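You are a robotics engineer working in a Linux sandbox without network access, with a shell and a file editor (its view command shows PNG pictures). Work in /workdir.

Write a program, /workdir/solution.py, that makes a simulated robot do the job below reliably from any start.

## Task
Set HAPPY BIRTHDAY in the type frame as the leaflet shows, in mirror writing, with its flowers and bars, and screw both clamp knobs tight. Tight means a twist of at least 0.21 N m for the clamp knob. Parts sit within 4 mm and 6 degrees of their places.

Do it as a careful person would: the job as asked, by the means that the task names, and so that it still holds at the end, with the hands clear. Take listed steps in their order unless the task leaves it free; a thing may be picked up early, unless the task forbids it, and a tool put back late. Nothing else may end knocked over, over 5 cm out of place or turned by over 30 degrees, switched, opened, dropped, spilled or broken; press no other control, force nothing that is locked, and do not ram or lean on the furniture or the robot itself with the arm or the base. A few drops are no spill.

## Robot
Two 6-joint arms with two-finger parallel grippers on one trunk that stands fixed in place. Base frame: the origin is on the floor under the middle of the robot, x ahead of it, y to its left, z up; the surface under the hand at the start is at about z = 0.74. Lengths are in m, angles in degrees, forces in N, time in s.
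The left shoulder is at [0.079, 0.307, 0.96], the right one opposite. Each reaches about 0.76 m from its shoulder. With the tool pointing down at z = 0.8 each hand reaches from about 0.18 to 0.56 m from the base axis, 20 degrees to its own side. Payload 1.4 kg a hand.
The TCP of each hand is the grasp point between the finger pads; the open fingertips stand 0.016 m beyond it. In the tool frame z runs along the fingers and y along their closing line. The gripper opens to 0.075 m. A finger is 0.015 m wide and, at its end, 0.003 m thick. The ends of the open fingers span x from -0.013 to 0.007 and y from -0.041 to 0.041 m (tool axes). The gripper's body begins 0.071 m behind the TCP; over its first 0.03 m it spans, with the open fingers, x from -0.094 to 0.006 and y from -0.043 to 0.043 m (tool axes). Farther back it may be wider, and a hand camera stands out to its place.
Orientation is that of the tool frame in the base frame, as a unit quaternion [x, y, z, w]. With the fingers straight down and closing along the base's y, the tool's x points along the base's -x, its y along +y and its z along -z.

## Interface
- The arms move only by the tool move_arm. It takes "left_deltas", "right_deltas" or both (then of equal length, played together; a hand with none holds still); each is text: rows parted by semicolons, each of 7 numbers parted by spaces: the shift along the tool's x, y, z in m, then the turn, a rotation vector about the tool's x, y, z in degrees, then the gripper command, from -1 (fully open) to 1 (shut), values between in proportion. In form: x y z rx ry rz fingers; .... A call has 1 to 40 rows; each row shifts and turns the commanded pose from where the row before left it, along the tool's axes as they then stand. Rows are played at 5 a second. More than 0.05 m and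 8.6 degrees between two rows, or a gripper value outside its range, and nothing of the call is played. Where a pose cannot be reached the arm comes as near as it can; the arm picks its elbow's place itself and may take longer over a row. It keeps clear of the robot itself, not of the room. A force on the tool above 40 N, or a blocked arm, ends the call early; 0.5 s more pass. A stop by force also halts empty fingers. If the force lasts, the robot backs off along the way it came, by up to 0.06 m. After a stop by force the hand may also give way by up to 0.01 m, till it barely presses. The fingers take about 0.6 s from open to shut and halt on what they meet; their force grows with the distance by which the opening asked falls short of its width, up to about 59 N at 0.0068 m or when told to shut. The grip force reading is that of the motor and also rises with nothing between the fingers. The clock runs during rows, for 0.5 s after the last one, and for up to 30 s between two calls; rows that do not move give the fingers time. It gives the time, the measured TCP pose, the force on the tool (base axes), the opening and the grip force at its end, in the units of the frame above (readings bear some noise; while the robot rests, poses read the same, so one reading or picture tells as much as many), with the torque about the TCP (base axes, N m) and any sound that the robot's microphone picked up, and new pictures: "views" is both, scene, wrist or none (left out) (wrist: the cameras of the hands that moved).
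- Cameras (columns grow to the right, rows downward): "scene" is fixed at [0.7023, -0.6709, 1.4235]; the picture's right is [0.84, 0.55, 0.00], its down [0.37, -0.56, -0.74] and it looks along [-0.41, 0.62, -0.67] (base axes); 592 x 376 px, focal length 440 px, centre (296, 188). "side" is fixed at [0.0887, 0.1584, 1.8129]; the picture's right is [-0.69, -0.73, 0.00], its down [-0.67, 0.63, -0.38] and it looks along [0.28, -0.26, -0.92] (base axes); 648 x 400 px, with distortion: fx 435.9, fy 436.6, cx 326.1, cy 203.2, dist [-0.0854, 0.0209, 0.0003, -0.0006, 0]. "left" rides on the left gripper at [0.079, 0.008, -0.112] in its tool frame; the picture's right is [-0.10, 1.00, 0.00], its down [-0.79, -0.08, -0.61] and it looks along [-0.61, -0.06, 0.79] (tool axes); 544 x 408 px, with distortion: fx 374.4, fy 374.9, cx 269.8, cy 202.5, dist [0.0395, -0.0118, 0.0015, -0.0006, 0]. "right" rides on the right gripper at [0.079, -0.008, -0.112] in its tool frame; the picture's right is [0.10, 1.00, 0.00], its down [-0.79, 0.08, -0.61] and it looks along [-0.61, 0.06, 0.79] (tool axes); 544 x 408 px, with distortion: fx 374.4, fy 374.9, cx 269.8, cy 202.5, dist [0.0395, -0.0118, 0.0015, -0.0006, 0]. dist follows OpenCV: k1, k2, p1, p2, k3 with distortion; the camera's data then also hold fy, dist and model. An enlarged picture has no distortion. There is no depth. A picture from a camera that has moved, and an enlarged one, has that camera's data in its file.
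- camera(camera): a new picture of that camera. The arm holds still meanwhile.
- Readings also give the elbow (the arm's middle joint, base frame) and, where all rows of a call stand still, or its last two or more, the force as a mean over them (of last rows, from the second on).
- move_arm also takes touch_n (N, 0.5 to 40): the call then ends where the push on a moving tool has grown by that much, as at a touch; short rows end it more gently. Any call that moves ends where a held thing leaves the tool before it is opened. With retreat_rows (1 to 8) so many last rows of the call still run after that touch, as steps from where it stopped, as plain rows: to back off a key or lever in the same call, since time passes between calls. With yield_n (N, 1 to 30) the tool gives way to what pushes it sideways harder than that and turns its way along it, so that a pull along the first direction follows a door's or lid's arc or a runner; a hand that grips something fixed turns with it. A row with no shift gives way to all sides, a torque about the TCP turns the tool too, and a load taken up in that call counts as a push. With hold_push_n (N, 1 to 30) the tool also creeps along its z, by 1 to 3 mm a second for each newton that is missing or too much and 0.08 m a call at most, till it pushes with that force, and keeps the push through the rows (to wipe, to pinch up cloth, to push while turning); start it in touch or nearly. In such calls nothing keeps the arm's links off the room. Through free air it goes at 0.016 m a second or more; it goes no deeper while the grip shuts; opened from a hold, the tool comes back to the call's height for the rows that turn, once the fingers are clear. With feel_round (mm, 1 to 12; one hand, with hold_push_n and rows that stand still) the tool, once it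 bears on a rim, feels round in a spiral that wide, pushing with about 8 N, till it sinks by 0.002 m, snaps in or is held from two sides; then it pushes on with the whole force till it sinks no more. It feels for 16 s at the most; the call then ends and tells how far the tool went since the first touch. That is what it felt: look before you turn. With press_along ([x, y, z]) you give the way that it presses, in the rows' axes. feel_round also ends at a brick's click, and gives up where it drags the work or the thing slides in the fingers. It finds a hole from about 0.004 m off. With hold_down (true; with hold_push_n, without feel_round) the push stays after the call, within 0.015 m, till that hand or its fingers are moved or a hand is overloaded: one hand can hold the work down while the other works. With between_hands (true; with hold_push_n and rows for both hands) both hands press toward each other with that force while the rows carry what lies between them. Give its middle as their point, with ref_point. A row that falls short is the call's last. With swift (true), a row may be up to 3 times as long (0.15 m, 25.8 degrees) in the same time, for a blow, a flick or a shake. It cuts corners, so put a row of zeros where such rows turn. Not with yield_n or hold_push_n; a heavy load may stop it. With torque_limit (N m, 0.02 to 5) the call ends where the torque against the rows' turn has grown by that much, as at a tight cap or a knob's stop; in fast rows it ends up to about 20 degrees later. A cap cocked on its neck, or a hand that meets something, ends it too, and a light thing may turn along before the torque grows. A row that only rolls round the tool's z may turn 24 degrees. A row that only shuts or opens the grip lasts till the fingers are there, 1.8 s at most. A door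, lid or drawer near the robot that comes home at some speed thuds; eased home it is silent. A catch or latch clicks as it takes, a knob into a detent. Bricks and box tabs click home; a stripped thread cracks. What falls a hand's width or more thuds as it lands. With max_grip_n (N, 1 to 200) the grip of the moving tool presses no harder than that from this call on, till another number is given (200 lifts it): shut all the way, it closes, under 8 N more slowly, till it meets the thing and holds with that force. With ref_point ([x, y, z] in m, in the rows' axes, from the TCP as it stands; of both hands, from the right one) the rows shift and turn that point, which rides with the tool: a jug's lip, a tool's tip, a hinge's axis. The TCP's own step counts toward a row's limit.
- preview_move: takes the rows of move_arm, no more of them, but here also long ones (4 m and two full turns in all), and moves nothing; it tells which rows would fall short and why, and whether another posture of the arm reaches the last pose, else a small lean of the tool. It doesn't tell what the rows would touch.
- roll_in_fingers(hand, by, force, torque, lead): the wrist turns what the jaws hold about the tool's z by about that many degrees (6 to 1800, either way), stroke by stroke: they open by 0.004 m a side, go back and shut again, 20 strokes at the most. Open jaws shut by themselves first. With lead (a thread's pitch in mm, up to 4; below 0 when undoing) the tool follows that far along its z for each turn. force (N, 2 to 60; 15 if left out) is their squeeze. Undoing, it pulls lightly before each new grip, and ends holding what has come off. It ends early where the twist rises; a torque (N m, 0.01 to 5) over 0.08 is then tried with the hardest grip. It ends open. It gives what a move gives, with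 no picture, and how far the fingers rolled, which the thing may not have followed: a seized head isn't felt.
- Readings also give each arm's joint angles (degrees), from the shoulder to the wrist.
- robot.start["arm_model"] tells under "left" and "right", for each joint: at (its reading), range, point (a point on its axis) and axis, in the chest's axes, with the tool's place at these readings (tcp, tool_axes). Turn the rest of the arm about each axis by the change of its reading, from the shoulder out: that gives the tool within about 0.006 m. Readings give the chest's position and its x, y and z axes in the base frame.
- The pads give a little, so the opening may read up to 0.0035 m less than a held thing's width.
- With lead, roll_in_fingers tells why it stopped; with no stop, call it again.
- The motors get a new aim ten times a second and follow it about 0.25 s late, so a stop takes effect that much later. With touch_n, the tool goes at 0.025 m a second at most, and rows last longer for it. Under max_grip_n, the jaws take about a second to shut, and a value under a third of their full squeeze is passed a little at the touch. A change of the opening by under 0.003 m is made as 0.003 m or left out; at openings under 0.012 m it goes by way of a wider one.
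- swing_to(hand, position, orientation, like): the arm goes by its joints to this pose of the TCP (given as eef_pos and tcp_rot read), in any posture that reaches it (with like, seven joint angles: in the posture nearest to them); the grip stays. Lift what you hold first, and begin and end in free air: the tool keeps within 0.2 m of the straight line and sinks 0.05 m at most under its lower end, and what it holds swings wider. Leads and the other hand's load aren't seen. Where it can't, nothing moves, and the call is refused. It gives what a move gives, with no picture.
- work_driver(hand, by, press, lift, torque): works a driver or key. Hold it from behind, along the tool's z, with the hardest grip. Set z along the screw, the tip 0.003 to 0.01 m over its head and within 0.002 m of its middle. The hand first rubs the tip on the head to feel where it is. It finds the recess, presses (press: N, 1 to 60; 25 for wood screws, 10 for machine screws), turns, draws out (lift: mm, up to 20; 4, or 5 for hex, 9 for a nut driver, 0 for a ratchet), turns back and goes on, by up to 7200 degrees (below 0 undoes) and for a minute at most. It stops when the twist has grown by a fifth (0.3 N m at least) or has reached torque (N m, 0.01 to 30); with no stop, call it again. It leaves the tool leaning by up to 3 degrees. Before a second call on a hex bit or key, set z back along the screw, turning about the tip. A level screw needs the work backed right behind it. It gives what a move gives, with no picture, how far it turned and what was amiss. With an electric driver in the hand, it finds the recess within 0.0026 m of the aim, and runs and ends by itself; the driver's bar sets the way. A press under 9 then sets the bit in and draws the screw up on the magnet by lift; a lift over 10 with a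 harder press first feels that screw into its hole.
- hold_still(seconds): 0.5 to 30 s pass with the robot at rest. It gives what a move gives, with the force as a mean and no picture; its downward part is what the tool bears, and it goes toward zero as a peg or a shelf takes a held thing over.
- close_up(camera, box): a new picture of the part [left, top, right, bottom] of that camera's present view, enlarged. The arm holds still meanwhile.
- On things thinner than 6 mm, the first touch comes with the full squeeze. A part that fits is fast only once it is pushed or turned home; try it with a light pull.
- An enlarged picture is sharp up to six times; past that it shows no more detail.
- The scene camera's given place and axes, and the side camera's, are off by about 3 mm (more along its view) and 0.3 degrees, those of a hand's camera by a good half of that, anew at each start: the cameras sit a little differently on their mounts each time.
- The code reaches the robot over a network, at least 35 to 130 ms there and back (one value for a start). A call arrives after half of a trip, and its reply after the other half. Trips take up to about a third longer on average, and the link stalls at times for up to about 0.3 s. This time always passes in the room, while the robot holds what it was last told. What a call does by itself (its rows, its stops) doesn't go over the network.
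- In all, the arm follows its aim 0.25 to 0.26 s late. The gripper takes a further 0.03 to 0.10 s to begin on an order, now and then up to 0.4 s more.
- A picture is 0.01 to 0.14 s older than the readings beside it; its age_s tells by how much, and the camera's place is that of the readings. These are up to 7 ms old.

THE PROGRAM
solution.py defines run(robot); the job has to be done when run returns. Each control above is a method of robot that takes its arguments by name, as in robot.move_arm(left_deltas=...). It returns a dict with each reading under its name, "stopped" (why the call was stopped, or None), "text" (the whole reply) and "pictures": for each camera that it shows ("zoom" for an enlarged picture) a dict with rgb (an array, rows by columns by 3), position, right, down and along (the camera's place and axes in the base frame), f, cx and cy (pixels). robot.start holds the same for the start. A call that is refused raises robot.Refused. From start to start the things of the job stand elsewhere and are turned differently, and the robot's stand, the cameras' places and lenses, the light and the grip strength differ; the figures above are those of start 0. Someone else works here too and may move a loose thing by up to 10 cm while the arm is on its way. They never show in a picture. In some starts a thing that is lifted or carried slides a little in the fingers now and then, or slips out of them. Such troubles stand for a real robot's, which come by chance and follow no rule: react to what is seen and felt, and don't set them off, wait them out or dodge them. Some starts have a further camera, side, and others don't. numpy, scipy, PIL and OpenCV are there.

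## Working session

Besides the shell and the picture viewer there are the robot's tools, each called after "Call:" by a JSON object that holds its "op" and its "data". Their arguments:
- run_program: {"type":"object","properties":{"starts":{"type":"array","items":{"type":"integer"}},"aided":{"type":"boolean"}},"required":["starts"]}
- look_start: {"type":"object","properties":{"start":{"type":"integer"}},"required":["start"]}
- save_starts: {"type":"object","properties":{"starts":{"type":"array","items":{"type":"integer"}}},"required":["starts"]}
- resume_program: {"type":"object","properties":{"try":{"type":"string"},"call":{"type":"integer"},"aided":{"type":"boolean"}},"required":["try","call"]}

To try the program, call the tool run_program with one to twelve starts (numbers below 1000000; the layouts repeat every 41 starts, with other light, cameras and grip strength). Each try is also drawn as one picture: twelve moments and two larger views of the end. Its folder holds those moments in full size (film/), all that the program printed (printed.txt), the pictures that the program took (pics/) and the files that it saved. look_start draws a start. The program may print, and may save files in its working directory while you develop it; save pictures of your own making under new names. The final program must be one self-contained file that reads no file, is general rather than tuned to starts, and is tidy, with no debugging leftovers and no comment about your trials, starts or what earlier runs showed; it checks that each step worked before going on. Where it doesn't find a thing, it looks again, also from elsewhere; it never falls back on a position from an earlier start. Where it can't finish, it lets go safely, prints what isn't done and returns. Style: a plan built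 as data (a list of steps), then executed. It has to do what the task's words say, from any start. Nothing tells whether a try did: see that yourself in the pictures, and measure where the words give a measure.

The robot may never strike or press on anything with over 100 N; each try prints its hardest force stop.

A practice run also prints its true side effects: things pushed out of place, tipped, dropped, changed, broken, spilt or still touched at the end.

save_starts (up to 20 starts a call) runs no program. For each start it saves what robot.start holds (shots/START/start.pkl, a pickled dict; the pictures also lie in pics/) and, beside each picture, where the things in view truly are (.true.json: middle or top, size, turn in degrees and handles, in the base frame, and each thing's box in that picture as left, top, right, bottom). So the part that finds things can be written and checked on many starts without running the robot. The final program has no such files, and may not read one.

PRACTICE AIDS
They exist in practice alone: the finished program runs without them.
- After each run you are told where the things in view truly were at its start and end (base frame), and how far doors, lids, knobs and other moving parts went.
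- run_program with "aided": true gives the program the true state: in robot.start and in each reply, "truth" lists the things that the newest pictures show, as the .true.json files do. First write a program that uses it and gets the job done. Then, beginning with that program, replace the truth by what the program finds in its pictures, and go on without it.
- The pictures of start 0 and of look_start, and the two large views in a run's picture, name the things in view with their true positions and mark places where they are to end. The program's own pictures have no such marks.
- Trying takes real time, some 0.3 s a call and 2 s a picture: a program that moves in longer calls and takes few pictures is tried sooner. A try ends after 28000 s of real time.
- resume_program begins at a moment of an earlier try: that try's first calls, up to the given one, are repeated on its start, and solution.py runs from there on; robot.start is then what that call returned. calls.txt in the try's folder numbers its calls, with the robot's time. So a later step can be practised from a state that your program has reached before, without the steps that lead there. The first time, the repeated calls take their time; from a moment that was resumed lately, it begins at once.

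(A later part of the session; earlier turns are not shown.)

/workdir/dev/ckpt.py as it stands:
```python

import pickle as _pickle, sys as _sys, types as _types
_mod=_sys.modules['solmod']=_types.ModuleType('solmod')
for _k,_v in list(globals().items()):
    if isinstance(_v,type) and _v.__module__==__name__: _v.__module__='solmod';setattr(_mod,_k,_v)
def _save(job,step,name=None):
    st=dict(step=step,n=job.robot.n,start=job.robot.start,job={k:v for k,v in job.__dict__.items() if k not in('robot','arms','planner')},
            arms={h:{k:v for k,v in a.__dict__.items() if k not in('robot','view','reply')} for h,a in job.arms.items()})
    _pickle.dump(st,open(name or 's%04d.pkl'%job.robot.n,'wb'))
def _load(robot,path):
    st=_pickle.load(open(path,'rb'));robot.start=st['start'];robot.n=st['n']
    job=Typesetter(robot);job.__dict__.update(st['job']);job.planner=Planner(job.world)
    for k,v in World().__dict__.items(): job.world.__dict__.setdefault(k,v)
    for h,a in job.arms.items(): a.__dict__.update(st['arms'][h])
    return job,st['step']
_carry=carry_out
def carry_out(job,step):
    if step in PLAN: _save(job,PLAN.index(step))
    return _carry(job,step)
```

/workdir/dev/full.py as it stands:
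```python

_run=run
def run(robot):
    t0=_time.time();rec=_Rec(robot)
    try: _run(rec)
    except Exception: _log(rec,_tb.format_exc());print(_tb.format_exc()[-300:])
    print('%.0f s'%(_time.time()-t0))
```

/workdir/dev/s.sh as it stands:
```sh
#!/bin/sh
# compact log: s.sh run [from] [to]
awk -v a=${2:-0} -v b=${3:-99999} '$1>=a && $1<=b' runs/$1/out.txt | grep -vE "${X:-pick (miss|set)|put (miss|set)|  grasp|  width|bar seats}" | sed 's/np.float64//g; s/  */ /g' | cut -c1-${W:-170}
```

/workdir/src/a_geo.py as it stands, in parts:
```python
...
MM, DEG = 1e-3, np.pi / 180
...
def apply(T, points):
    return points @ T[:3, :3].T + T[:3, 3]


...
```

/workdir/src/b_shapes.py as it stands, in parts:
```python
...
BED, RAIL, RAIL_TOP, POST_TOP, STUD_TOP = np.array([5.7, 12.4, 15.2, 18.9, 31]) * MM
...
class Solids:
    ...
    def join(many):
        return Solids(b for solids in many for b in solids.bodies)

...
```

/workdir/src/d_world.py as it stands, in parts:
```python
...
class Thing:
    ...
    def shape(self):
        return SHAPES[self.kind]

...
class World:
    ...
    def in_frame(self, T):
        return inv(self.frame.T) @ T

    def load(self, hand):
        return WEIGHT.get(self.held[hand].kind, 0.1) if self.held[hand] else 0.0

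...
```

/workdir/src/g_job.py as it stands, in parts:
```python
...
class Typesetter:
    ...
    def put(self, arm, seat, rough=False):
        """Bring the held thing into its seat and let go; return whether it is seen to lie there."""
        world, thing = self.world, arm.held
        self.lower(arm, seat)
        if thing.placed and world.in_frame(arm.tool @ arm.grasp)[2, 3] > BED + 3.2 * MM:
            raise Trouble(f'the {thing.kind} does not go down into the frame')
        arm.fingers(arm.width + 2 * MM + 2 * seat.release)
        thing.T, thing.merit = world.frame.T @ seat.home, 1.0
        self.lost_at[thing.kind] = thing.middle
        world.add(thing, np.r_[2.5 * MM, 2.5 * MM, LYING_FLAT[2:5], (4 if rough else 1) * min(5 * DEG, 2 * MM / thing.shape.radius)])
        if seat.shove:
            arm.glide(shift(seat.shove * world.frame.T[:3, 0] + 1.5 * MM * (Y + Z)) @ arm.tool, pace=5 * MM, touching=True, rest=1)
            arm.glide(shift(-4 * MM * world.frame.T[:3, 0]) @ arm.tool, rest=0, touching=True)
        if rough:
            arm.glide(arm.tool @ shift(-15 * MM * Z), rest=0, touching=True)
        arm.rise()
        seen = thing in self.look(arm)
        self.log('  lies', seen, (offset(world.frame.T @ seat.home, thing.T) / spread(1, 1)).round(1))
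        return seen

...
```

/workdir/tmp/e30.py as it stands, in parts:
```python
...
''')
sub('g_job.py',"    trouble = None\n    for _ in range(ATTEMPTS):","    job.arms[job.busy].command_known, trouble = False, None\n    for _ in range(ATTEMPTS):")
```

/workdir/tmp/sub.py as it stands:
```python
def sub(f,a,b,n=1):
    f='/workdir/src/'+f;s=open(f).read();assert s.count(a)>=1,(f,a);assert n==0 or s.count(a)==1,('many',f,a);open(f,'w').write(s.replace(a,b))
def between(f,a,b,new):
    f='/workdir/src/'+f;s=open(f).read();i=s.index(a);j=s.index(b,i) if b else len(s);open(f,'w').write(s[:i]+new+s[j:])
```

```bash
cd /workdir; X="pick (miss|set)|put (miss|set)|  grasp|  width|scan" sh dev/s.sh 023_start2 | head -40; echo; X="pick (miss|set)|put (miss|set)|  grasp|  width|scan" sh dev/s.sh 023_start4 | head -70
```

```text
 0 0 == find the type frame
 8 14 frame [0.471 0.104 0.74 ] easel [((0.708590438445712), array([0.688, 0.069]), (0.14180800172453925))]
 8 14 == find the parts
 37 90 == fetch the parts behind the frame
 37 90 == lay spacing bar 1
 37 90 bar seats [(1.3591180021924871), (4.023742593989345), (8.0064), (12.0064)]
 37 90 move bar left cost 2.7 direct [0.535 0.324] [ 1.794 -0. 22.931] [-0.174 0. -0.985] 0.036000000000000004
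 54 122 put down [-0.8 2.2 1.2 0.5 0. -0. ]
 59 128 lies True [-0.5 -0.1 -0. -0. 0. -0. ]
 62 140 inspected 2.014774865124417e-05 [-0.5 -0.6 -0.1 -0. 0. -0.1]
 62 140 == set * of *HAPPY*
 62 140 move * right cost 0.2 direct [ 0.443 -0.131] [ 4.533 -0. 26.277] [-0.342 0. -0.94 ] 0.0479
 78 164 put down [-2.2 3.5 1.1 0.2 -0.2 0.2]
 78 164 TROUBLE set * of *HAPPY* the * does not go down into the frame
 88 178 put down [-0.5 -0.2 1.1 0. 0.2 -0.1]
 92 182 lies True [-0.4 -0.5 0. 0. 0. 0.1]
 92 182 move * right cost 0.2 direct [ 0.45 -0.05] [ 4.533 -0. 26.277] [-0.342 0. -0.94 ] 0.0479
 107 201 put down [-2.7 4.6 1.2 0.4 -0.1 0.2]
 107 201 TROUBLE set * of *HAPPY* the * does not go down into the frame
 116 214 put down [ 0. -0.3 1.9 -0.1 0. -0. ]
 120 219 lies True [ 0.5 0.3 0. 0. -0. 0.3]
 120 219 move * right cost 0.2 direct [ 0.45 -0.05] [ 4.533 -0. 26.277] [-0.342 0. -0.94 ] 0.0479
 135 239 put down [-2.5 4.4 1.7 0.2 -0.3 0.5]
 135 239 TROUBLE set * of *HAPPY* the * does not go down into the frame
 144 252 put down [-0.1 0.2 2. 0.1 -0.2 0.3]
 148 256 lies True [ 0.2 1.1 0. 0. -0. 0.3]
 148 256 move * right cost 0.2 direct [ 0.45 -0.124] [ 4.533 -0. 26.277] [-0.342 0. -0.94 ] 0.0479
 162 276 put down [-1.5 4.6 1.1 0.2 -0.3 0.5]
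 162 276 TROUBLE set * of *HAPPY* the * does not go down into the frame
 171 288 put down [-0.2 -0.1 1.7 0. -0.1 0.1]
 175 293 lies True [-0.3 0.4 0. 0. -0. 0.2]
 175 293 move * right cost 0.2 direct [ 0.425 -0.125] [ 4.533 -0. 26.277] [-0.342 0. -0.94 ] 0.0479
 190 312 put down [-1.7 4.1 1.6 0.3 -0.3 0.3]
 190 312 TROUBLE set * of *HAPPY* the * does not go down into the frame
 200 326 put down [ 0.1 0.2 1.7 0.1 -0.1 0.1]
 204 330 lies True [0.1 0.5 0. 0. 0. 0.2]
 204 330 move * right cost 0.2 direct [ 0.45 -0.05] [ 4.533 -0. 26.277] [-0.342 0. -0.94 ] 0.0479
 218 349 put down [-1.9 4. 1.5 0.2 -0.3 0.3]
 218 349 TROUBLE set * of *HAPPY* the * does not go down into the frame
 228 362 put down [-0.6 -0.3 1.8 -0.1 0.1 0.1]

 0 0 == find the type frame
 22 56 frame [ 0.56 -0.051 0.74 ] easel [((0.7494957585739557), array([0.765, 0.041]), (-0.15271630954950383))]
 22 56 == find the parts
 66 169 == fetch the parts behind the frame
 66 169 fetch Y [ 0.699 -0.016] ((17.94667468597247), 'right', array([-0.754, -0.133, -0.643]), (3.631944444444445))
 89 209 put down [ 0.5 0.1 1. 0.4 0.1 -0.1]
 93 213 lies True [-0. -0.3 -0. 0.1 -0. 8.4]
 93 213 fetch R [0.702 0.065] ((16.37551250997526), 'left', array([-0.679, 0.355, -0.643]), 4.006944444444445)
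 108 243 put down [ 3.1 -0.4 2.6 -0.3 -0.6 0.2]
 112 247 lies True [ 3.5 2.4 -0. 0. 0. -0.5]
 112 247 fetch bar [0.626 0.198] ((14.646554941165213), 'left', array([ 0.036, -0.205, -0.978]), 2.4722222222222223)
 128 274 put down [ 0. 0.1 1.7 0. -0.1 -0. ]
 132 279 lies False [-0. 0. -0. -0. -0. -0.]
 134 282 fetch bar [0.675 0.191] ((29.28306717697813), 'left', array([-0.27 , -0.305, -0.913]), 4.831180555555555)
 150 309 put down [ 0.9 2.4 3.7 0.7 -0.2 -0.1]
 154 314 lies False [ 0. 0. -0. 0. -0. -0.]
 156 317 fetch knob [ 0.768 -0.335] ((30.819536034145603), 'right', array([ 0.799, 0. , -0.602]), 1.755625)
 165 336 TROUBLE fetch the parts behind the frame the hand does not get to the knob
 168 340 fetch knob [ 0.768 -0.335] ((30.819536034145603), 'right', array([ 0.799, 0. , -0.602]), 1.755625)
 176 350 TROUBLE fetch the parts behind the frame the hand does not get to the knob
 179 354 fetch knob [ 0.768 -0.336] ((35.93028600443101), 'right', array([ 0.799, 0. , -0.602]), 1.755625)
 179 354 drag knob right [ 0.771 -0.336 0.763] [ 0.711 -0.336 0.763] [ 0.866 0. -0.5 ] [-0.5 0. -0.866]
 184 367 stroked [-0.2 -0.1 -9.7 -0. 0.2 -0.2]
 186 369 fetch knob [ 0.764 -0.336] ((17.0140874746297), 'right', array([ 0.775, -0.069, -0.629]), 3.3402777777777777)
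 197 387 TROUBLE fetch the parts behind the frame the fingers did not close on the knob
 200 390 == lay spacing bar 1
 200 390 bar seats [(7.604124340599707), (8.059906249373693), (11.08894279173242), (14.389703800849304)]
 200 390 move bar right cost 42.3 relay rough [0.425 0.328] [51.437 -2.017 18.051] [-0.754 0.133 -0.643] 0.038000000000000006
 220 427 put down [ 1.6 -1.4 1.7 -0.2 -0.3 0.1]
 224 431 lies False [ 0. 0. -0.1 0. -0. -0. ]
 224 431 move bar left cost 20.9 relay [0.501 0.275] [-1.794 0. 22.931] [ 0.174 0. -0.985] 0.036000000000000004
 238 457 put down [ 0.3 0.1 1.4 0.1 0.1 -0.1]
 241 460 lies True [-0.2 -0.1 -0. -0. 0. -0. ]
 241 460 move bar right cost 14.4 direct [0.4 0.3] [-49.519 0. 19.899] [ 0.643 0. -0.766] 0.036000000000000004
 261 497 put down [ 0.4 4.3 3.6 0.7 -0.3 0.7]
 261 497 TROUBLE lay spacing bar 1 the bar does not go down into the frame
 271 512 put down [-0.5 2.2 0.8 0.1 0.1 0.2]
 274 515 lies True [-3.7 0.7 -0.1 0.1 0.1 -0. ]
 274 515 bar seats [(7.416517081072081), (7.987717115991341), (11.049789152124562), (14.370238402077018)]
 274 515 move bar right cost 9.1 direct [ 0.597 -0.275] [-29.519 0. 19.899] [ 0.643 0. -0.766] 0.036000000000000004
 294 544 put down [ 2.6 4.7 6.4 0.8 -0.8 0.7]
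 294 544 TROUBLE lay spacing bar 1 the bar does not go down into the frame
 303 558 put down [-0.4 -0.3 1.2 0. 0.1 -0. ]
 307 562 lies True [-1.4 -1.2 -0.1 0. 0.1 0.2]
 307 562 bar seats [(7.4275256275714945), (7.9973821248764665), (11.058556020195855), (14.377620277132692)]
 307 562 move bar right cost 9.1 direct [ 0.624 -0.226] [-29.519 0. 19.899] [ 0.643 0. -0.766] 0.036000000000000004
 321 583 put down [ 1.1 4.3 5.3 0.8 -0.6 0.5]
 321 583 TROUBLE lay spacing bar 1 the bar does not go down into the frame
 330 597 put down [ 0.6 0.3 1.1 -0.1 -0. 0.2]
 334 601 lies True [-0.1 -0.1 -0.1 0.1 0.1 0.1]
 334 601 bar seats [(7.4257762656003665), (7.994090809876899), (11.055694858829018), (14.375250148672782)]
 334 601 move bar right cost 9.3 direct [ 0.625 -0.225] [-9.519 0. 19.899] [ 0.643 0. -0.766] 0.036000000000000004
 351 626 put down [ 3.3 4.5 6.5 0.9 -1. 0.8]
 351 626 TROUBLE lay spacing bar 1 the bar does not go down into the frame
 364 644 put down [ 1.6 -0.1 11.1 0.2 -0.4 -0.4]
 368 649 lies False [-0. -0. 0. -0. -0. -0.]
 370 653 locate bar [ 0.606 -0.332 0.749] 0.67 [0.94]
 372 660 locate bar [ 0.552 -0.38 0.749] 0.75 [0.93 0.87]
 374 664 locate bar [ 0.558 -0.374 0.749] 0.73 [0.92 0.8 0.73]
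 376 669 locate bar [ 0.558 -0.38 0.749] 0.73 [0.95 0.8 0.7 nan]
 378 673 locate bar [ 0.558 -0.38 0.749] 0.74 [0.95 0.8 0.7 nan 0.81]
 380 677 locate bar [ 0.48 -0.434 0.77 ] 0.53 [ nan nan nan 0.92 nan nan]
 382 682 locate bar [ 0.492 -0.434 0.749] 0.4 [ nan nan nan 0.67 nan nan nan]
 384 685 locate bar [ 0.552 -0.374 0.756] 0.36 [0.76 0.87 0.63 0.55 0.54 0. nan nan]
 384 685 located bar True [ 0.511 -0.431 0.747] [0. 0. 1.] -131 ([1630, 1630, 1629, 1629, 1628, 1628], 1634)
 384 685 bar seats [(7.351350855927526), (7.94532236175902), (11.017636882729025), (14.346339071232123)]
 384 685 move bar right cost 7.4 direct [ 0.507 -0.431] [-23.763 0. 22.583] [ 0.174 -0. -0.985] 0.036000000000000004
 400 719 put down [ 3.7 3.8 6.5 0.6 -0.9 0.2]
 400 719 TROUBLE lay spacing bar 1 the bar does not go down into the frame
 409 736 put down [ 4.2 -1. 1.5 -0. -1.1 -0.1]
```

```bash
cd /workdir; X="pick (miss|set)|put (miss|set)|  grasp|  width|scan" sh dev/s.sh 023_start10 | head -90; grep -h "put down" runs/019_start5/out.txt | cut -c1-80 | head -30
```

```text
 0 0 == find the type frame
 20 48 frame [ 0.576 -0. 0.74 ] easel [((0.7157904531865084), array([ 0.767, -0.014]), (0.0))]
 20 48 == find the parts
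 60 156 == fetch the parts behind the frame
 60 156 fetch R [ 0.731 -0.015] None
 60 156 drag R right [ 0.733 -0.013 0.76 ] [ 0.691 -0.055 0.76 ] [ 0.75 0.433 -0.5 ] [-0.625 0.217 -0.75 ]
 68 177 stroked [ -0.9 0.2 -10.4 -0. 0.3 -0.1]
 72 186 fetch R [ 0.729 -0.017] None
 72 186 drag R right [ 0.731 -0.015 0.76 ] [ 0.689 -0.058 0.76 ] [ 0.612 0.612 -0.5 ] [-0.66 0.047 -0.75 ]
 77 201 stroked [-0. 0.4 -9.2 0. 0.1 0. ]
 81 208 fetch R [ 0.726 -0.022] None
 81 208 drag R right [ 0.728 -0.019 0.76 ] [ 0.698 -0.071 0.76 ] [ 0.612 0.612 -0.5 ] [-0.66 0.047 -0.75 ]
 86 220 stroked [-0.2 -0.2 -8.8 0. 0. -0.1]
 90 226 fetch R [ 0.725 -0.025] None
 90 226 drag R right [ 0.727 -0.022 0.76 ] [ 0.697 -0.074 0.76 ] [ 0.612 0.612 -0.5 ] [-0.66 0.047 -0.75 ]
 95 237 stroked [ 0.4 0.6 -7.4 -0. 0.1 -0.1]
 99 247 fetch R [ 0.723 -0.029] None
 99 247 drag R right [ 0.725 -0.026 0.76 ] [ 0.695 -0.078 0.76 ] [ 0.866 0. -0.5 ] [0.433 0.5 0.75 ]
 104 259 stroked [-0.8 0.7 -9.7 0. -0.1 0.1]
 110 273 fetch R [ 0.722 -0.033] None
 110 273 drag R right [ 0.723 -0.03 0.76 ] [ 0.693 -0.082 0.76 ] [ 0.866 0. -0.5 ] [0.433 0.5 0.75 ]
 115 288 stroked [-0.8 -0.1 -8.3 0.1 -0. -0.2]
 119 294 fetch R [ 0.719 -0.037] None
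 119 294 drag R right [ 0.721 -0.034 0.76 ] [ 0.691 -0.086 0.76 ] [ 0.75 0.433 -0.5 ] [-0.625 0.217 -0.75 ]
 124 309 stroked [-0.7 0.2 -8.6 0.2 0.2 -0.1]
 128 315 fetch R [ 0.718 -0.041] ((34.46876533384329), 'right', array([-0.674, -0.388, -0.629]), (7.293055555555555))
 145 340 put down [ 2.7 1.2 7.4 0.4 -0.7 -0.1]
 149 345 lies True [ 9.2 -1. 0. 0. 0. 20.2]
 149 345 fetch bar [0.781 0.288] None
 149 345 drag bar left [0.784 0.288 0.755] [0.724 0.288 0.755] [ 0.866 0. -0.5 ] [-0.433 0.5 -0.75 ]
 155 363 stroked [-0.7 -3. -9.3 -0.2 0. -0.4]
 163 380 fetch bar [0.625 0.221] ((12.989687079568919), 'left', array([-0.676, -0.246, -0.695]), 4.100277777777778)
 179 406 put down [-0.4 0.8 0.8 0.5 0.5 -0.1]
 183 411 lies False [-0. 0. 0.1 0. 0. 0. ]
 187 419 fetch bar [0.777 0.287] ((27.006376521731685), 'left', array([-0.754, -0.133, -0.643]), 3.5902777777777777)
 202 442 put down [ 0.9 0.1 1.5 0.1 -0.3 0. ]
 206 446 lies False [ 0. -0. 0. 0. -0. -0.]
 208 450 == lay spacing bar 1
 208 450 bar seats [(19.194439805565523), (14.994542471321175), (16.78712647431946), (18.930783573270414)]
 208 450 move bar right cost 12.0 direct [0.448 0.15 ] [-49.519 0. 19.899] [ 0.643 0. -0.766] 0.036000000000000004
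 225 480 put down [ 0.5 4.4 2.8 0.8 -0.4 0.6]
 225 480 TROUBLE lay spacing bar 1 the bar does not go down into the frame
 234 493 put down [ 0.3 -0.1 0.4 -0. 0.1 -0.1]
 238 498 lies True [ 0.5 -0.8 -0.1 0. -0. -0. ]
 238 498 bar seats [(19.216064543335825), (15.012261430108126), (16.804427067855865), (18.94534252624769)]
 238 498 move bar right cost 11.0 direct [0.45 0.024] [-49.519 0. 19.899] [ 0.643 0. -0.766] 0.036000000000000004
 253 518 put down [ 0. 4. 2.8 0.8 -0.3 0.5]
 253 518 TROUBLE lay spacing bar 1 the bar does not go down into the frame
 266 536 put down [ 0.4 -0. 0.8 0.1 -0.1 -0.1]
 269 538 lies True [-2.2 -1.1 -0.1 -0. -0. -0.1]
 269 538 bar seats [(19.343691517083766), (15.074128664677787), (16.856882309979458), (18.981753317082052)]
 269 538 move bar right cost 11.1 direct [0.448 0.124] [-49.519 0. 19.899] [ 0.643 0. -0.766] 0.036000000000000004
 277 549 TROUBLE lay spacing bar 1 the hand does not get to the bar
 280 552 bar seats [(19.31968793431271), (15.066845508329358), (16.85164092560497), (18.979587488821025)]
 280 552 move bar right cost 11.1 direct [0.449 0.124] [-49.519 0. 19.899] [ 0.643 0. -0.766] 0.036000000000000004
 299 579 put down [-0.7 4.3 2.8 0.9 -0.3 0.4]
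 299 579 TROUBLE lay spacing bar 1 the bar does not go down into the frame
 312 596 put down [0. 0.1 1.2 0.1 0. 0.1]
 316 600 lies True [-0. -1.4 -0.1 0. -0. 0.1]
 316 600 bar seats [(19.345715748486356), (15.080221683291661), (16.861705189430882), (18.986795623163204)]
 316 600 move bar right cost 11.1 direct [0.45 0.124] [-49.519 0. 19.899] [ 0.643 0. -0.766] 0.036000000000000004
 336 626 put down [ 0.8 3.7 2.3 0.5 -0.6 0.4]
 336 626 TROUBLE lay spacing bar 1 the bar does not go down into the frame
 345 638 put down [ 0.1 0.1 1.1 -0. 0.2 -0. ]
 349 642 lies True [-0.4 -0.5 -0.1 0. 0.1 0.1]
 349 642 bar seats [(19.390777914398534), (15.098477381853488), (16.876814503535726), (18.996114119108157)]
 349 642 move bar right cost 11.1 direct [0.45 0.025] [-49.519 0. 19.899] [ 0.643 0. -0.766] 0.036000000000000004
 363 660 STOPPED move_arm stopped in row 7 (right hand): the held thing left the tool; the commanded pose is now the measured one
 363 660 TROUBLE lay spacing bar 1 the bar slipped from the fingers
 368 668 locate bar [ 0.63 -0.02 0.777] 0.42 [0.6]
 371 682 locate bar [ 0.63 -0.02 0.777] 0.68 [0.6 0.92]
 373 689 locate bar [ 0.636 -0.008 0.763] 0.75 [0.6 0.96 0.89]
 375 693 locate bar [ 0.636 -0.008 0.763] 0.78 [0.6 0.96 0.89 0.88]
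 375 693 located bar True [0.642 0.008 0.755] [0. 1. 0.] -101 ([2248, 2248, 2241, 2241, 2205, 2205], 2410)
 375 693 righting None
 375 693 TROUBLE lay spacing bar 1 the bar is out of reach
  57   141   put down [-0.3  2.6  1.8  0.6  0.1  0.2]
  78   174   put down [1.3 4.6 1.2 0.1 0.2 0.2]
 112   226   put down [-1.6  4.5  1.3  0.5 -0.2  0.2]
 132   253   put down [-1.6  4.9  2.2  0.6 -0.4  0.2]
 153   284   put down [-2.3  5.   1.8  0.8 -0.4  0.1]
 174   318   put down [0.  4.1 0.3 0.1 0.3 0.3]
 195   352   put down [-1.6  4.9  3.2  0.4 -0.3  0.4]
 216   391   put down [ 0.8  4.1  0.6 -0.   0.   0.3]
 237   423   put down [-0.4  3.2  2.8  1.   0.1  0.1]
 263   467   put down [-1.4  0.5  4.6  0.1  0.7  0.5]
 280   498   put down [0.4 4.3 1.1 0.2 0.1 0.2]
 299   523   put down [1.  4.1 0.3 0.2 0.1 0.2]
 323   562   put down [-0.1  5.5  2.8  0.9  0.3  0.4]
 348   604   put down [-0.8  4.8  2.4  0.6 -0.3  0.2]
 391   686   put down [0.2 4.  1.1 0.4 0.2 0.1]
 415   726   put down [-1.8  3.8  1.8  0.7 -0.2  0.2]
 436   754   put down [-3.3  3.2  1.5  0.5 -0.1  0.1]
 457   790   put down [-0.3  4.3  0.5  0.4  0.3  0.2]
 479   828   put down [-2.4  3.   4.1  0.4  0.2 -0.1]
 501   858   put down [ 0.1  0.4  4.2 -0.1  0.1 -0.4]
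 592  1095   put down [ 0.2 -0.7  4.8  0.1  0.2 -0.4]
```

```bash
cd /workdir; cat > tmp/q4.py <<'E'
import json,glob,numpy as np
for s in range(20):
    T={}
    for f in glob.glob(f'shots/{s}/pics/*.true.json'):
        d=json.load(open(f));d=d['things'] if isinstance(d,dict) else d
        for t in d:
            c=t.get('centre') or t.get('middle') or t.get('top');T[t['name'],round(c[0],3),round(c[1],3)]=t
    fr=[k for k in T if 'chase' in k[0] or 'frame' in k[0]]
    far=sorted(((min(np.hypot(x-.06,y-.3),np.hypot(x-.06,y+.3)),n,x,y,t.get('yaw')) for (n,x,y),t in T.items() if not any(w in n for w in('leaflet','card','easel','letter n','letter s','letter e','frame','chase'))),reverse=True)
    print(s,len(T),[k[1:] for k in fr],[(round(r,3),n.replace(' type block','').replace('letter ','')[:7],x,y) for r,n,x,y,yaw in far[:4] if r>.64])
E
python3 tmp/q4.py | sed 's/np.float64//g'; grep -h -A1 " drag " runs/01*/out.txt | cut -c1-140 | head -20
```

```text
0 16 [] []
1 16 [] []
2 16 [] []
3 16 [] []
4 16 [] [((0.707), 'y', 0.706, -0.012), ((0.688), 'r', 0.708, 0.068)]
5 16 [] []
6 16 [] []
7 16 [] []
8 16 [] []
9 16 [] []
10 16 [] [((0.718), 'r', 0.719, -0.014)]
11 16 [] []
12 16 [] [((0.649), 'a', 0.709, 0.298)]
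13 16 [] []
14 16 [] []
15 16 [] []
16 16 [] []
17 16 [] []
18 16 [] [((0.645), 'a', 0.703, 0.352)]
19 16 [] [((0.687), 'flower', 0.747, -0.296)]
 124   267 drag bar left [0.679 0.19  0.755] [0.621 0.205 0.755] [ 0.669  0.    -0.743] [-0.743  0.    -0.669]
 129   280   stroked [ 5.7 -2.  -2.3 -0.4 -1.2 -0. ]
--
 151   315 drag knob right [ 0.769 -0.339  0.763] [ 0.709 -0.339  0.763] [ 0.866  0.    -0.5  ] [-0.5    0.    -0.866]
 159   336   stroked [ -0.5  -0.2 -11.1   0.1   0.2  -0.1]
--
 161   338 drag knob right [ 0.764 -0.34   0.763] [ 0.704 -0.34   0.763] [ 0.866  0.    -0.5  ] [-0.5    0.    -0.866]
 167   351   stroked [-0.7 -0.9 -9.1 -0.   0.4 -0.1]
--
 169   353 drag knob right [ 0.768 -0.338  0.763] [ 0.708 -0.338  0.763] [ 0.866  0.    -0.5  ] [-0.5    0.    -0.866]
 175   366   stroked [ -0.6  -0.6 -10.6  -0.    0.3  -0. ]
--
 177   368 drag knob right [ 0.762 -0.339  0.763] [ 0.702 -0.339  0.763] [ 0.866  0.    -0.5  ] [-0.5    0.    -0.866]
 183   380   stroked [-0.6 -0.9 -8.8 -0.2  0.1 -0.3]
--
 185   383 drag knob right [ 0.763 -0.339  0.763] [ 0.703 -0.339  0.763] [ 0.866  0.    -0.5  ] [-0.5    0.    -0.866]
 190   394   stroked [-0.1  0.2 -9.1 -0.   0.4  0.1]
--
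 192   396 drag knob right [ 0.762 -0.339  0.763] [ 0.702 -0.339  0.763] [ 0.866  0.    -0.5  ] [-0.5    0.    -0.866]
 198   409   stroked [ 1.   0.6 -9.1 -0.  -0.1  0.1]
```

```bash
cd /workdir/tmp; cat > e32.py <<'E'
from sub import *
sub('g_job.py',"if thing.placed and world.in_frame(arm.tool @ arm.grasp)[2, 3] > BED + 3.2 * MM:","if thing.placed and apply(world.in_frame(arm.tool @ arm.grasp), thing.shape.corners)[:, 2].min() > BED + 6.5 * MM:")
E
python3 e32.py; cd ..; cat >> dev/full.py <<'E'
import builtins as _b
def print(*a,**k): _b.print(*a,**k) if k else _b.print(' '.join(map(str,a))[:330 if 'Error' in str(a) else 110])
E
sh dev/build.sh dev/rec.py dev/ckpt.py dev/full.py
```

```text
(no output)
```

Call:
{"op": "run_program", "data": {"starts": [2,3,0,1]}}

```text
start 2: the program ran to its end; ended at 1557 s after 853 calls; force stops 0; side effects: none; picture: runs/024_start2/film.png
truly, at the start (base frame, m): flower type block middle [0.442, -0.133, 0.752], turned 43.0 degrees; letter h type block middle [0.306, -0.03, 0.752], turned 94.0 degrees; letter a type block middle [0.305, 0.177, 0.752], turned -176.0 degrees; letter p type block middle [0.302, 0.118, 0.752], turned -26.0 degrees; letter p type block middle [0.589, -0.068, 0.752], turned -1.0 degrees; letter y type block middle [0.348, 0.092, 0.752], turned -79.0 degrees; flower type block middle [0.409, 0.383, 0.752], turned -73.0 degrees; letter b type block middle [0.372, 0.248, 0.752], turned 170.0 degrees; letter i type block middle [0.401, -0.061, 0.752], turned 24.0 degrees; letter r type block middle [0.249, 0.159, 0.752], turned 177.0 degrees; letter t type block middle [0.281, 0.03, 0.752], turned 114.0 degrees; letter h type block middle [0.412, 0.319, 0.752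], turned 165.0 degrees; letter d type block middle [0.52, -0.169, 0.752], turned 163.0 degrees; letter a type block middle [0.608, 0.39, 0.752], turned -56.0 degrees; letter y type block middle [0.506, -0.091, 0.752], turned -24.0 degrees; spacing bar middle [0.516, 0.451, 0.747], turned -175.0 degrees
truly, at the end (base frame, m): flower type block middle [0.508, 0.167, 0.758], turned 90.0 degrees; letter h type block middle [0.508, 0.057, 0.758], turned 90.0 degrees; letter a type block middle [0.46, 0.145, 0.758], turned -90.0 degrees; letter p type block middle [0.508, 0.12, 0.758], turned -90.0 degrees; letter p type block middle [0.508, 0.101, 0.758], turned -90.0 degrees; letter y type block middle [0.508, 0.141, 0.758], turned -90.0 degrees; flower type block middle [0.508, 0.032, 0.758], turned 90.0 degrees; letter b type block middle [0.46, 0.028, 0.758], turned -90.0 degrees; letter i type block middle [0.46, 0.044, 0.758], turned -90.0 degrees; letter r type block middle [0.46, 0.061, 0.758], turned -90.0 degrees; letter t type block middle [0.46, 0.081, 0.758], turned -90.0 degrees; letter h type block middle [0.46, 0.101, 0.758], turned 90.0 degrees; letter d type block middle [0.46, 0.123, 0.758], turned -90.0 degrees; letter a type block middle [0.508, 0.08, 0.758], turned -90.0 degrees; letter y type block middle [0.46, 0.169, 0.758], turned -90.0 degrees; spacing bar middle [0.484, 0.1, 0.753], turned 90.0 degrees
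The type is set and both knobs are tight.
1454 s

start 3: the program ran to its end; ended at 1455 s after 775 calls; force stops 0; side effects: none; picture: runs/024_start3/film.png
truly, at the start (base frame, m): flower type block middle [0.607, -0.024, 0.752], turned -151.0 degrees; letter h type block middle [0.476, -0.17, 0.752], turned 64.0 degrees; letter a type block middle [0.592, 0.03, 0.752], turned 91.0 degrees; letter p type block middle [0.671, -0.305, 0.752], turned 92.0 degrees; letter p type block middle [0.291, 0.18, 0.752], turned -69.0 degrees; letter y type block middle [0.319, 0.251, 0.752], turned -96.0 degrees; flower type block middle [0.509, 0.377, 0.752], turned 114.0 degrees; letter b type block middle [0.401, 0.151, 0.752], turned 175.0 degrees; letter i type block middle [0.489, -0.344, 0.752], turned 36.0 degrees; letter r type block middle [0.479, 0.222, 0.752], turned -70.0 degrees; letter t type block middle [0.479, -0.259, 0.752], turned 106.0 degrees; letter h type block middle [0.379, 0.285, 0.752], turned -165.0 degrees; letter d type block middle [0.602, -0.373, 0.752], turned -158.0 degrees; letter a type block middle [0.357, -0.121, 0.752], turned 132.0 degrees; letter y type block middle [0.324, -0.264, 0.752], turned 54.0 degrees; spacing bar middle [0.555, 0.227, 0.747], turned -89.0 degrees
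truly, at the end (base frame, m): flower type block middle [0.508, 0.067, 0.758], turned -90.0 degrees; letter h type block middle [0.46, 0.001, 0.758], turned 90.0 degrees; letter a type block middle [0.46, 0.045, 0.758], turned -90.0 degrees; letter p type block middle [0.508, 0.02, 0.758], turned -90.0 degrees; letter p type block middle [0.508, 0.001, 0.758], turned -90.0 degrees; letter y type block middle [0.508, 0.041, 0.758], turned -90.0 degrees; flower type block middle [0.508, -0.068, 0.758], turned 90.0 degrees; letter b type block middle [0.46, -0.072, 0.758], turned -90.0 degrees; letter i type block middle [0.46, -0.056, 0.758], turned 90.0 degrees; letter r type block middle [0.46, -0.039, 0.758], turned -90.0 degrees; letter t type block middle [0.46, -0.019, 0.758], turned -90.0 degrees; letter h type block middle [0.508, -0.044, 0.758], turned 90.0 degrees; letter d type block middle [0.46, 0.022, 0.758], turned -90.0 degrees; letter a type block middle [0.508, -0.021, 0.758], turned -90.0 degrees; letter y type block middle [0.46, 0.069, 0.758], turned -90.0 degrees; spacing bar middle [0.532, -0.001, 0.753], turned -90.0 degrees
The type is set and both knobs are tight.
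1293 s

start 0: the program ran to its end; ended at 612 s after 393 calls; force stops 0; side effects: lp knob0 is still touched; picture: runs/024_start0/film.png
truly, at the start (base frame, m): flower type block middle [0.366, -0.27, 0.752], turned 138.0 degrees; letter h type block middle [0.481, -0.194, 0.752], turned 160.0 degrees; letter a type block middle [0.508, 0.114, 0.752], turned -83.0 degrees; letter p type block middle [0.243, -0.402, 0.752], turned -32.0 degrees; letter p type block middle [0.561, -0.317, 0.752], turned -135.0 degrees; letter y type block middle [0.298, 0.448, 0.752], turned 130.0 degrees; flower type block middle [0.3, -0.166, 0.752], turned 49.0 degrees; letter b type block middle [0.348, 0.222, 0.752], turned -44.0 degrees; letter i type block middle [0.492, -0.008, 0.752], turned -1.0 degrees; letter r type block middle [0.232, -0.007, 0.752], turned 32.0 degrees; letter t type block middle [0.173, -0.117, 0.752], turned -76.0 degrees; letter h type block middle [0.372, 0.129, 0.752], turned 95.0 degrees; letter d type block middle [0.291, -0.255, 0.752], turned -22.0 degrees; letter a type block middle [0.42, 0.377, 0.752], turned -107.0 degrees; letter y type block middle [0.525, -0.133, 0.752], turned 178.0 degrees; spacing bar middle [0.222, 0.146, 0.747], turned -128.0 degrees
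truly, at the end (base frame, m): flower type block middle [0.408, 0.067, 0.758], turned -90.0 degrees; letter h type block middle [0.408, -0.044, 0.758], turned -90.0 degrees; letter a type block middle [0.408, -0.021, 0.758], turned -90.0 degrees; letter p type block middle [0.408, 0.02, 0.758], turned -90.0 degrees; letter p type block middle [0.408, 0.001, 0.758], turned -90.0 degrees; letter y type block middle [0.298, 0.448, 0.752], turned 130.0 degrees; flower type block middle [0.408, -0.068, 0.758], turned 90.0 degrees; letter b type block middle [0.36, -0.072, 0.758], turned -90.0 degrees; letter i type block middle [0.36, -0.056, 0.758], turned -90.0 degrees; letter r type block middle [0.36, -0.038, 0.758], turned -90.0 degrees; letter t type block middle [0.178, -0.127, 0.752], turned -67.0 degrees; letter h type block middle [0.372, 0.129, 0.752], turned 95.0 degrees; letter d type block middle [0.291, -0.255, 0.752], turned -22.0 degrees; letter a type block middle [0.42, 0.377, 0.752], turned -107.0 degrees; letter y type block middle [0.408, 0.041, 0.758], turned -90.0 degrees; spacing bar middle [0.384, 0.0, 0.753], turned 90.0 degrees
Stopped: it found no way there; nothing moved. Not done: set T of BIRTHDAY; set H of BIRTHDAY; set D of BIRTHD
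513 s

start 1: the program ran to its end; ended at 1378 s after 724 calls; force stops 0; side effects: none; picture: runs/024_start1/film.png
truly, at the start (base frame, m): flower type block middle [0.323, -0.156, 0.752], turned 144.0 degrees; letter h type block middle [0.318, -0.25, 0.752], turned 56.0 degrees; letter a type block middle [0.25, 0.402, 0.752], turned 66.0 degrees; letter p type block middle [0.49, -0.232, 0.752], turned -72.0 degrees; letter p type block middle [0.271, 0.031, 0.752], turned -172.0 degrees; letter y type block middle [0.484, 0.357, 0.752], turned -42.0 degrees; flower type block middle [0.29, 0.172, 0.752], turned -7.0 degrees; letter b type block middle [0.317, 0.332, 0.752], turned 125.0 degrees; letter i type block middle [0.349, -0.056, 0.752], turned -172.0 degrees; letter t type block middle [0.288, 0.092, 0.752], turned -17.0 degrees; letter h type block middle [0.241, 0.106, 0.752], turned 80.0 degrees; letter d type block middle [0.251, -0.259, 0.752], turned -66.0 degrees; letter a type block middle [0.302, 0.273, 0.752], turned -131.0 degrees; letter y type block middle [0.485, -0.133, 0.752], turned -29.0 degrees; spacing bar middle [0.561, 0.252, 0.747], turned 90.0 degrees; spacing bar middle [0.501, 0.497, 0.747], turned 173.0 degrees
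truly, at the end (base frame, m): flower type block middle [0.458, 0.032, 0.758], turned -90.0 degrees; letter h type block middle [0.458, 0.056, 0.758], turned 90.0 degrees; letter a type block middle [0.458, 0.08, 0.758], turned -90.0 degrees; letter p type block middle [0.458, 0.12, 0.758], turned -90.0 degrees; letter p type block middle [0.458, 0.101, 0.758], turned -90.0 degrees; letter y type block middle [0.458, 0.141, 0.758], turned -90.0 degrees; flower type block middle [0.458, 0.167, 0.758], turned -90.0 degrees; letter b type block middle [0.41, 0.028, 0.758], turned -90.0 degrees; letter i type block middle [0.41, 0.044, 0.758], turned 90.0 degrees; letter r type block middle [0.41, 0.062, 0.758], turned -90.0 degrees; letter t type block middle [0.41, 0.081, 0.758], turned -90.0 degrees; letter h type block middle [0.41, 0.101, 0.758], turned 90.0 degrees; letter d type block middle [0.41, 0.123, 0.758], turned -90.0 degrees; letter a type block middle [0.41, 0.145, 0.758], turned -90.0 degrees; letter y type block middle [0.41, 0.169, 0.758], turned -90.0 degrees; spacing bar middle [0.434, 0.1, 0.753], turned -90.0 degrees
The type is set and both knobs are tight.
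1294 s
```

```bash
cd /workdir; X="put (miss|set)|  grasp|  width|scan" sh dev/s.sh 024_start0 330 | head -60; for s in 1 2 3; do echo "--- $s"; grep -E "TROUBLE|STOPPED|REFUSED|relay|locate|drag|push " runs/024_start$s/out.txt | sed 's/np.float64//g; s/  */ /g' | cut -c1-130; done
```

```text
 331 561 put down [2.6 4.1 1.3 0.3 0. 0.3]
 336 568 lies True [ 0.2 1.4 0. -0. 0. 0.4]
 336 568 == set T of BIRTHDAY
 336 568 move T right cost 18.8 relay rough [ 0.172 -0.115] [-1.736 9.845 21.933] [ 0.1 -0.565 -0.819] 0.038000000000000006
 343 583 pick miss True [ 2.6 -0.3 36.7 0.3 -0.3 -0.2]
 347 588 pick set [-3.2 -3.3 1.1 -1.1 0.8 -0.5]
 354 596 TROUBLE set T of BIRTHDAY no free way for the right arm
 356 596 REFUSED swing_to it found no way there; nothing moved
 356 596 TROUBLE set T of BIRTHDAY it found no way there; nothing moved
 358 597 REFUSED swing_to it found no way there; nothing moved
 358 597 TROUBLE set T of BIRTHDAY it found no way there; nothing moved
 360 598 REFUSED swing_to it found no way there; nothing moved
 360 598 TROUBLE set T of BIRTHDAY it found no way there; nothing moved
 362 599 REFUSED swing_to it found no way there; nothing moved
 362 599 TROUBLE set T of BIRTHDAY it found no way there; nothing moved
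 364 600 REFUSED swing_to it found no way there; nothing moved
 364 600 TROUBLE set T of BIRTHDAY it found no way there; nothing moved
 366 601 REFUSED swing_to it found no way there; nothing moved
 366 601 TROUBLE set T of BIRTHDAY it found no way there; nothing moved
 368 602 REFUSED swing_to it found no way there; nothing moved
 368 602 TROUBLE let go it found no way there; nothing moved
 370 603 REFUSED swing_to it found no way there; nothing moved
 370 603 TROUBLE let go it found no way there; nothing moved
 372 604 REFUSED swing_to it found no way there; nothing moved
 372 604 TROUBLE let go it found no way there; nothing moved
 374 604 REFUSED swing_to it found no way there; nothing moved
 374 604 TROUBLE let go it found no way there; nothing moved
 376 605 REFUSED swing_to it found no way there; nothing moved
 376 605 TROUBLE let go it found no way there; nothing moved
 378 606 REFUSED swing_to it found no way there; nothing moved
 378 606 TROUBLE let go it found no way there; nothing moved
 380 607 REFUSED swing_to it found no way there; nothing moved
 380 607 TROUBLE let go it found no way there; nothing moved
 381 607 REFUSED swing_to it found no way there; nothing moved
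 381 607 TROUBLE take the hands clear it found no way there; nothing moved
 383 608 REFUSED swing_to it found no way there; nothing moved
 383 608 TROUBLE take the hands clear it found no way there; nothing moved
 385 609 REFUSED swing_to it found no way there; nothing moved
 385 609 TROUBLE take the hands clear it found no way there; nothing moved
 387 610 REFUSED swing_to it found no way there; nothing moved
 387 610 TROUBLE take the hands clear it found no way there; nothing moved
 389 610 REFUSED swing_to it found no way there; nothing moved
 389 610 TROUBLE take the hands clear it found no way there; nothing moved
 391 611 REFUSED swing_to it found no way there; nothing moved
 391 611 TROUBLE take the hands clear it found no way there; nothing moved
 393 612 REFUSED swing_to it found no way there; nothing moved
 393 612 TROUBLE take the hands clear it found no way there; nothing moved
--- 1
 248 434 push 0.045576734927003204 left
 303 525 move R left cost 7.2 relay [0.233 0.529] [ 1.794 -0. 26.831] [-0.174 0. -0.985] 0.0479
 473 793 TROUBLE lay the clamp bar the clamp does not get to its place
--- 2
 138 255 TROUBLE set P of *HAPPY* the fingers did not close on the P
 141 259 move P right cost 9.3 relay [ 0.59 -0.065] [-9.519 0. 23.799] [ 0.643 0. -0.766] 0.0479
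 179 324 move P right cost 7.3 relay [0.306 0.067] [-0. -4.533 24.777] [ 0. 0.342 -0.94 ] 0.037
 289 507 push 0.04724671239691866 left
 300 526 move B left cost 7.1 relay [0.371 0.25 ] [ 1.794 -0. 26.831] [-0.174 0. -0.985] 0.0479
 359 617 move R left cost 8.0 relay [0.249 0.161] [-3.763 0. 26.483] [ 0.174 -0. -0.985] 0.0479
 395 673 move T left cost 7.2 relay [0.281 0.032] [ 1.794 -0. 26.831] [-0.174 0. -0.985] 0.0479
 544 902 TROUBLE lay the clamp bar the clamp does not get to its place
 574 941 TROUBLE lay the clamp bar the clamp does not get to its place
 604 985 TROUBLE lay the clamp bar the clamp does not go down into the frame
--- 3
 169 303 move P right cost 9.2 relay [ 0.664 -0.321] [ 0. 9.519 22.299] [-0. -0.643 -0.766] 0.037
 243 422 TROUBLE set * of *HAPPY* the * is not where it was
 249 431 TROUBLE set * of *HAPPY* the * is not where it was
 297 513 push 0.22020905568994398 right
 451 767 move A left cost 10.3 relay [0.591 0.016] [ 0. 9.519 22.299] [-0. -0.643 -0.766] 0.041999999999999996
 497 845 move Y right cost 7.3 relay [ 0.317 -0.271] [-1.794 0. 26.831] [ 0.174 0. -0.985] 0.0479
```

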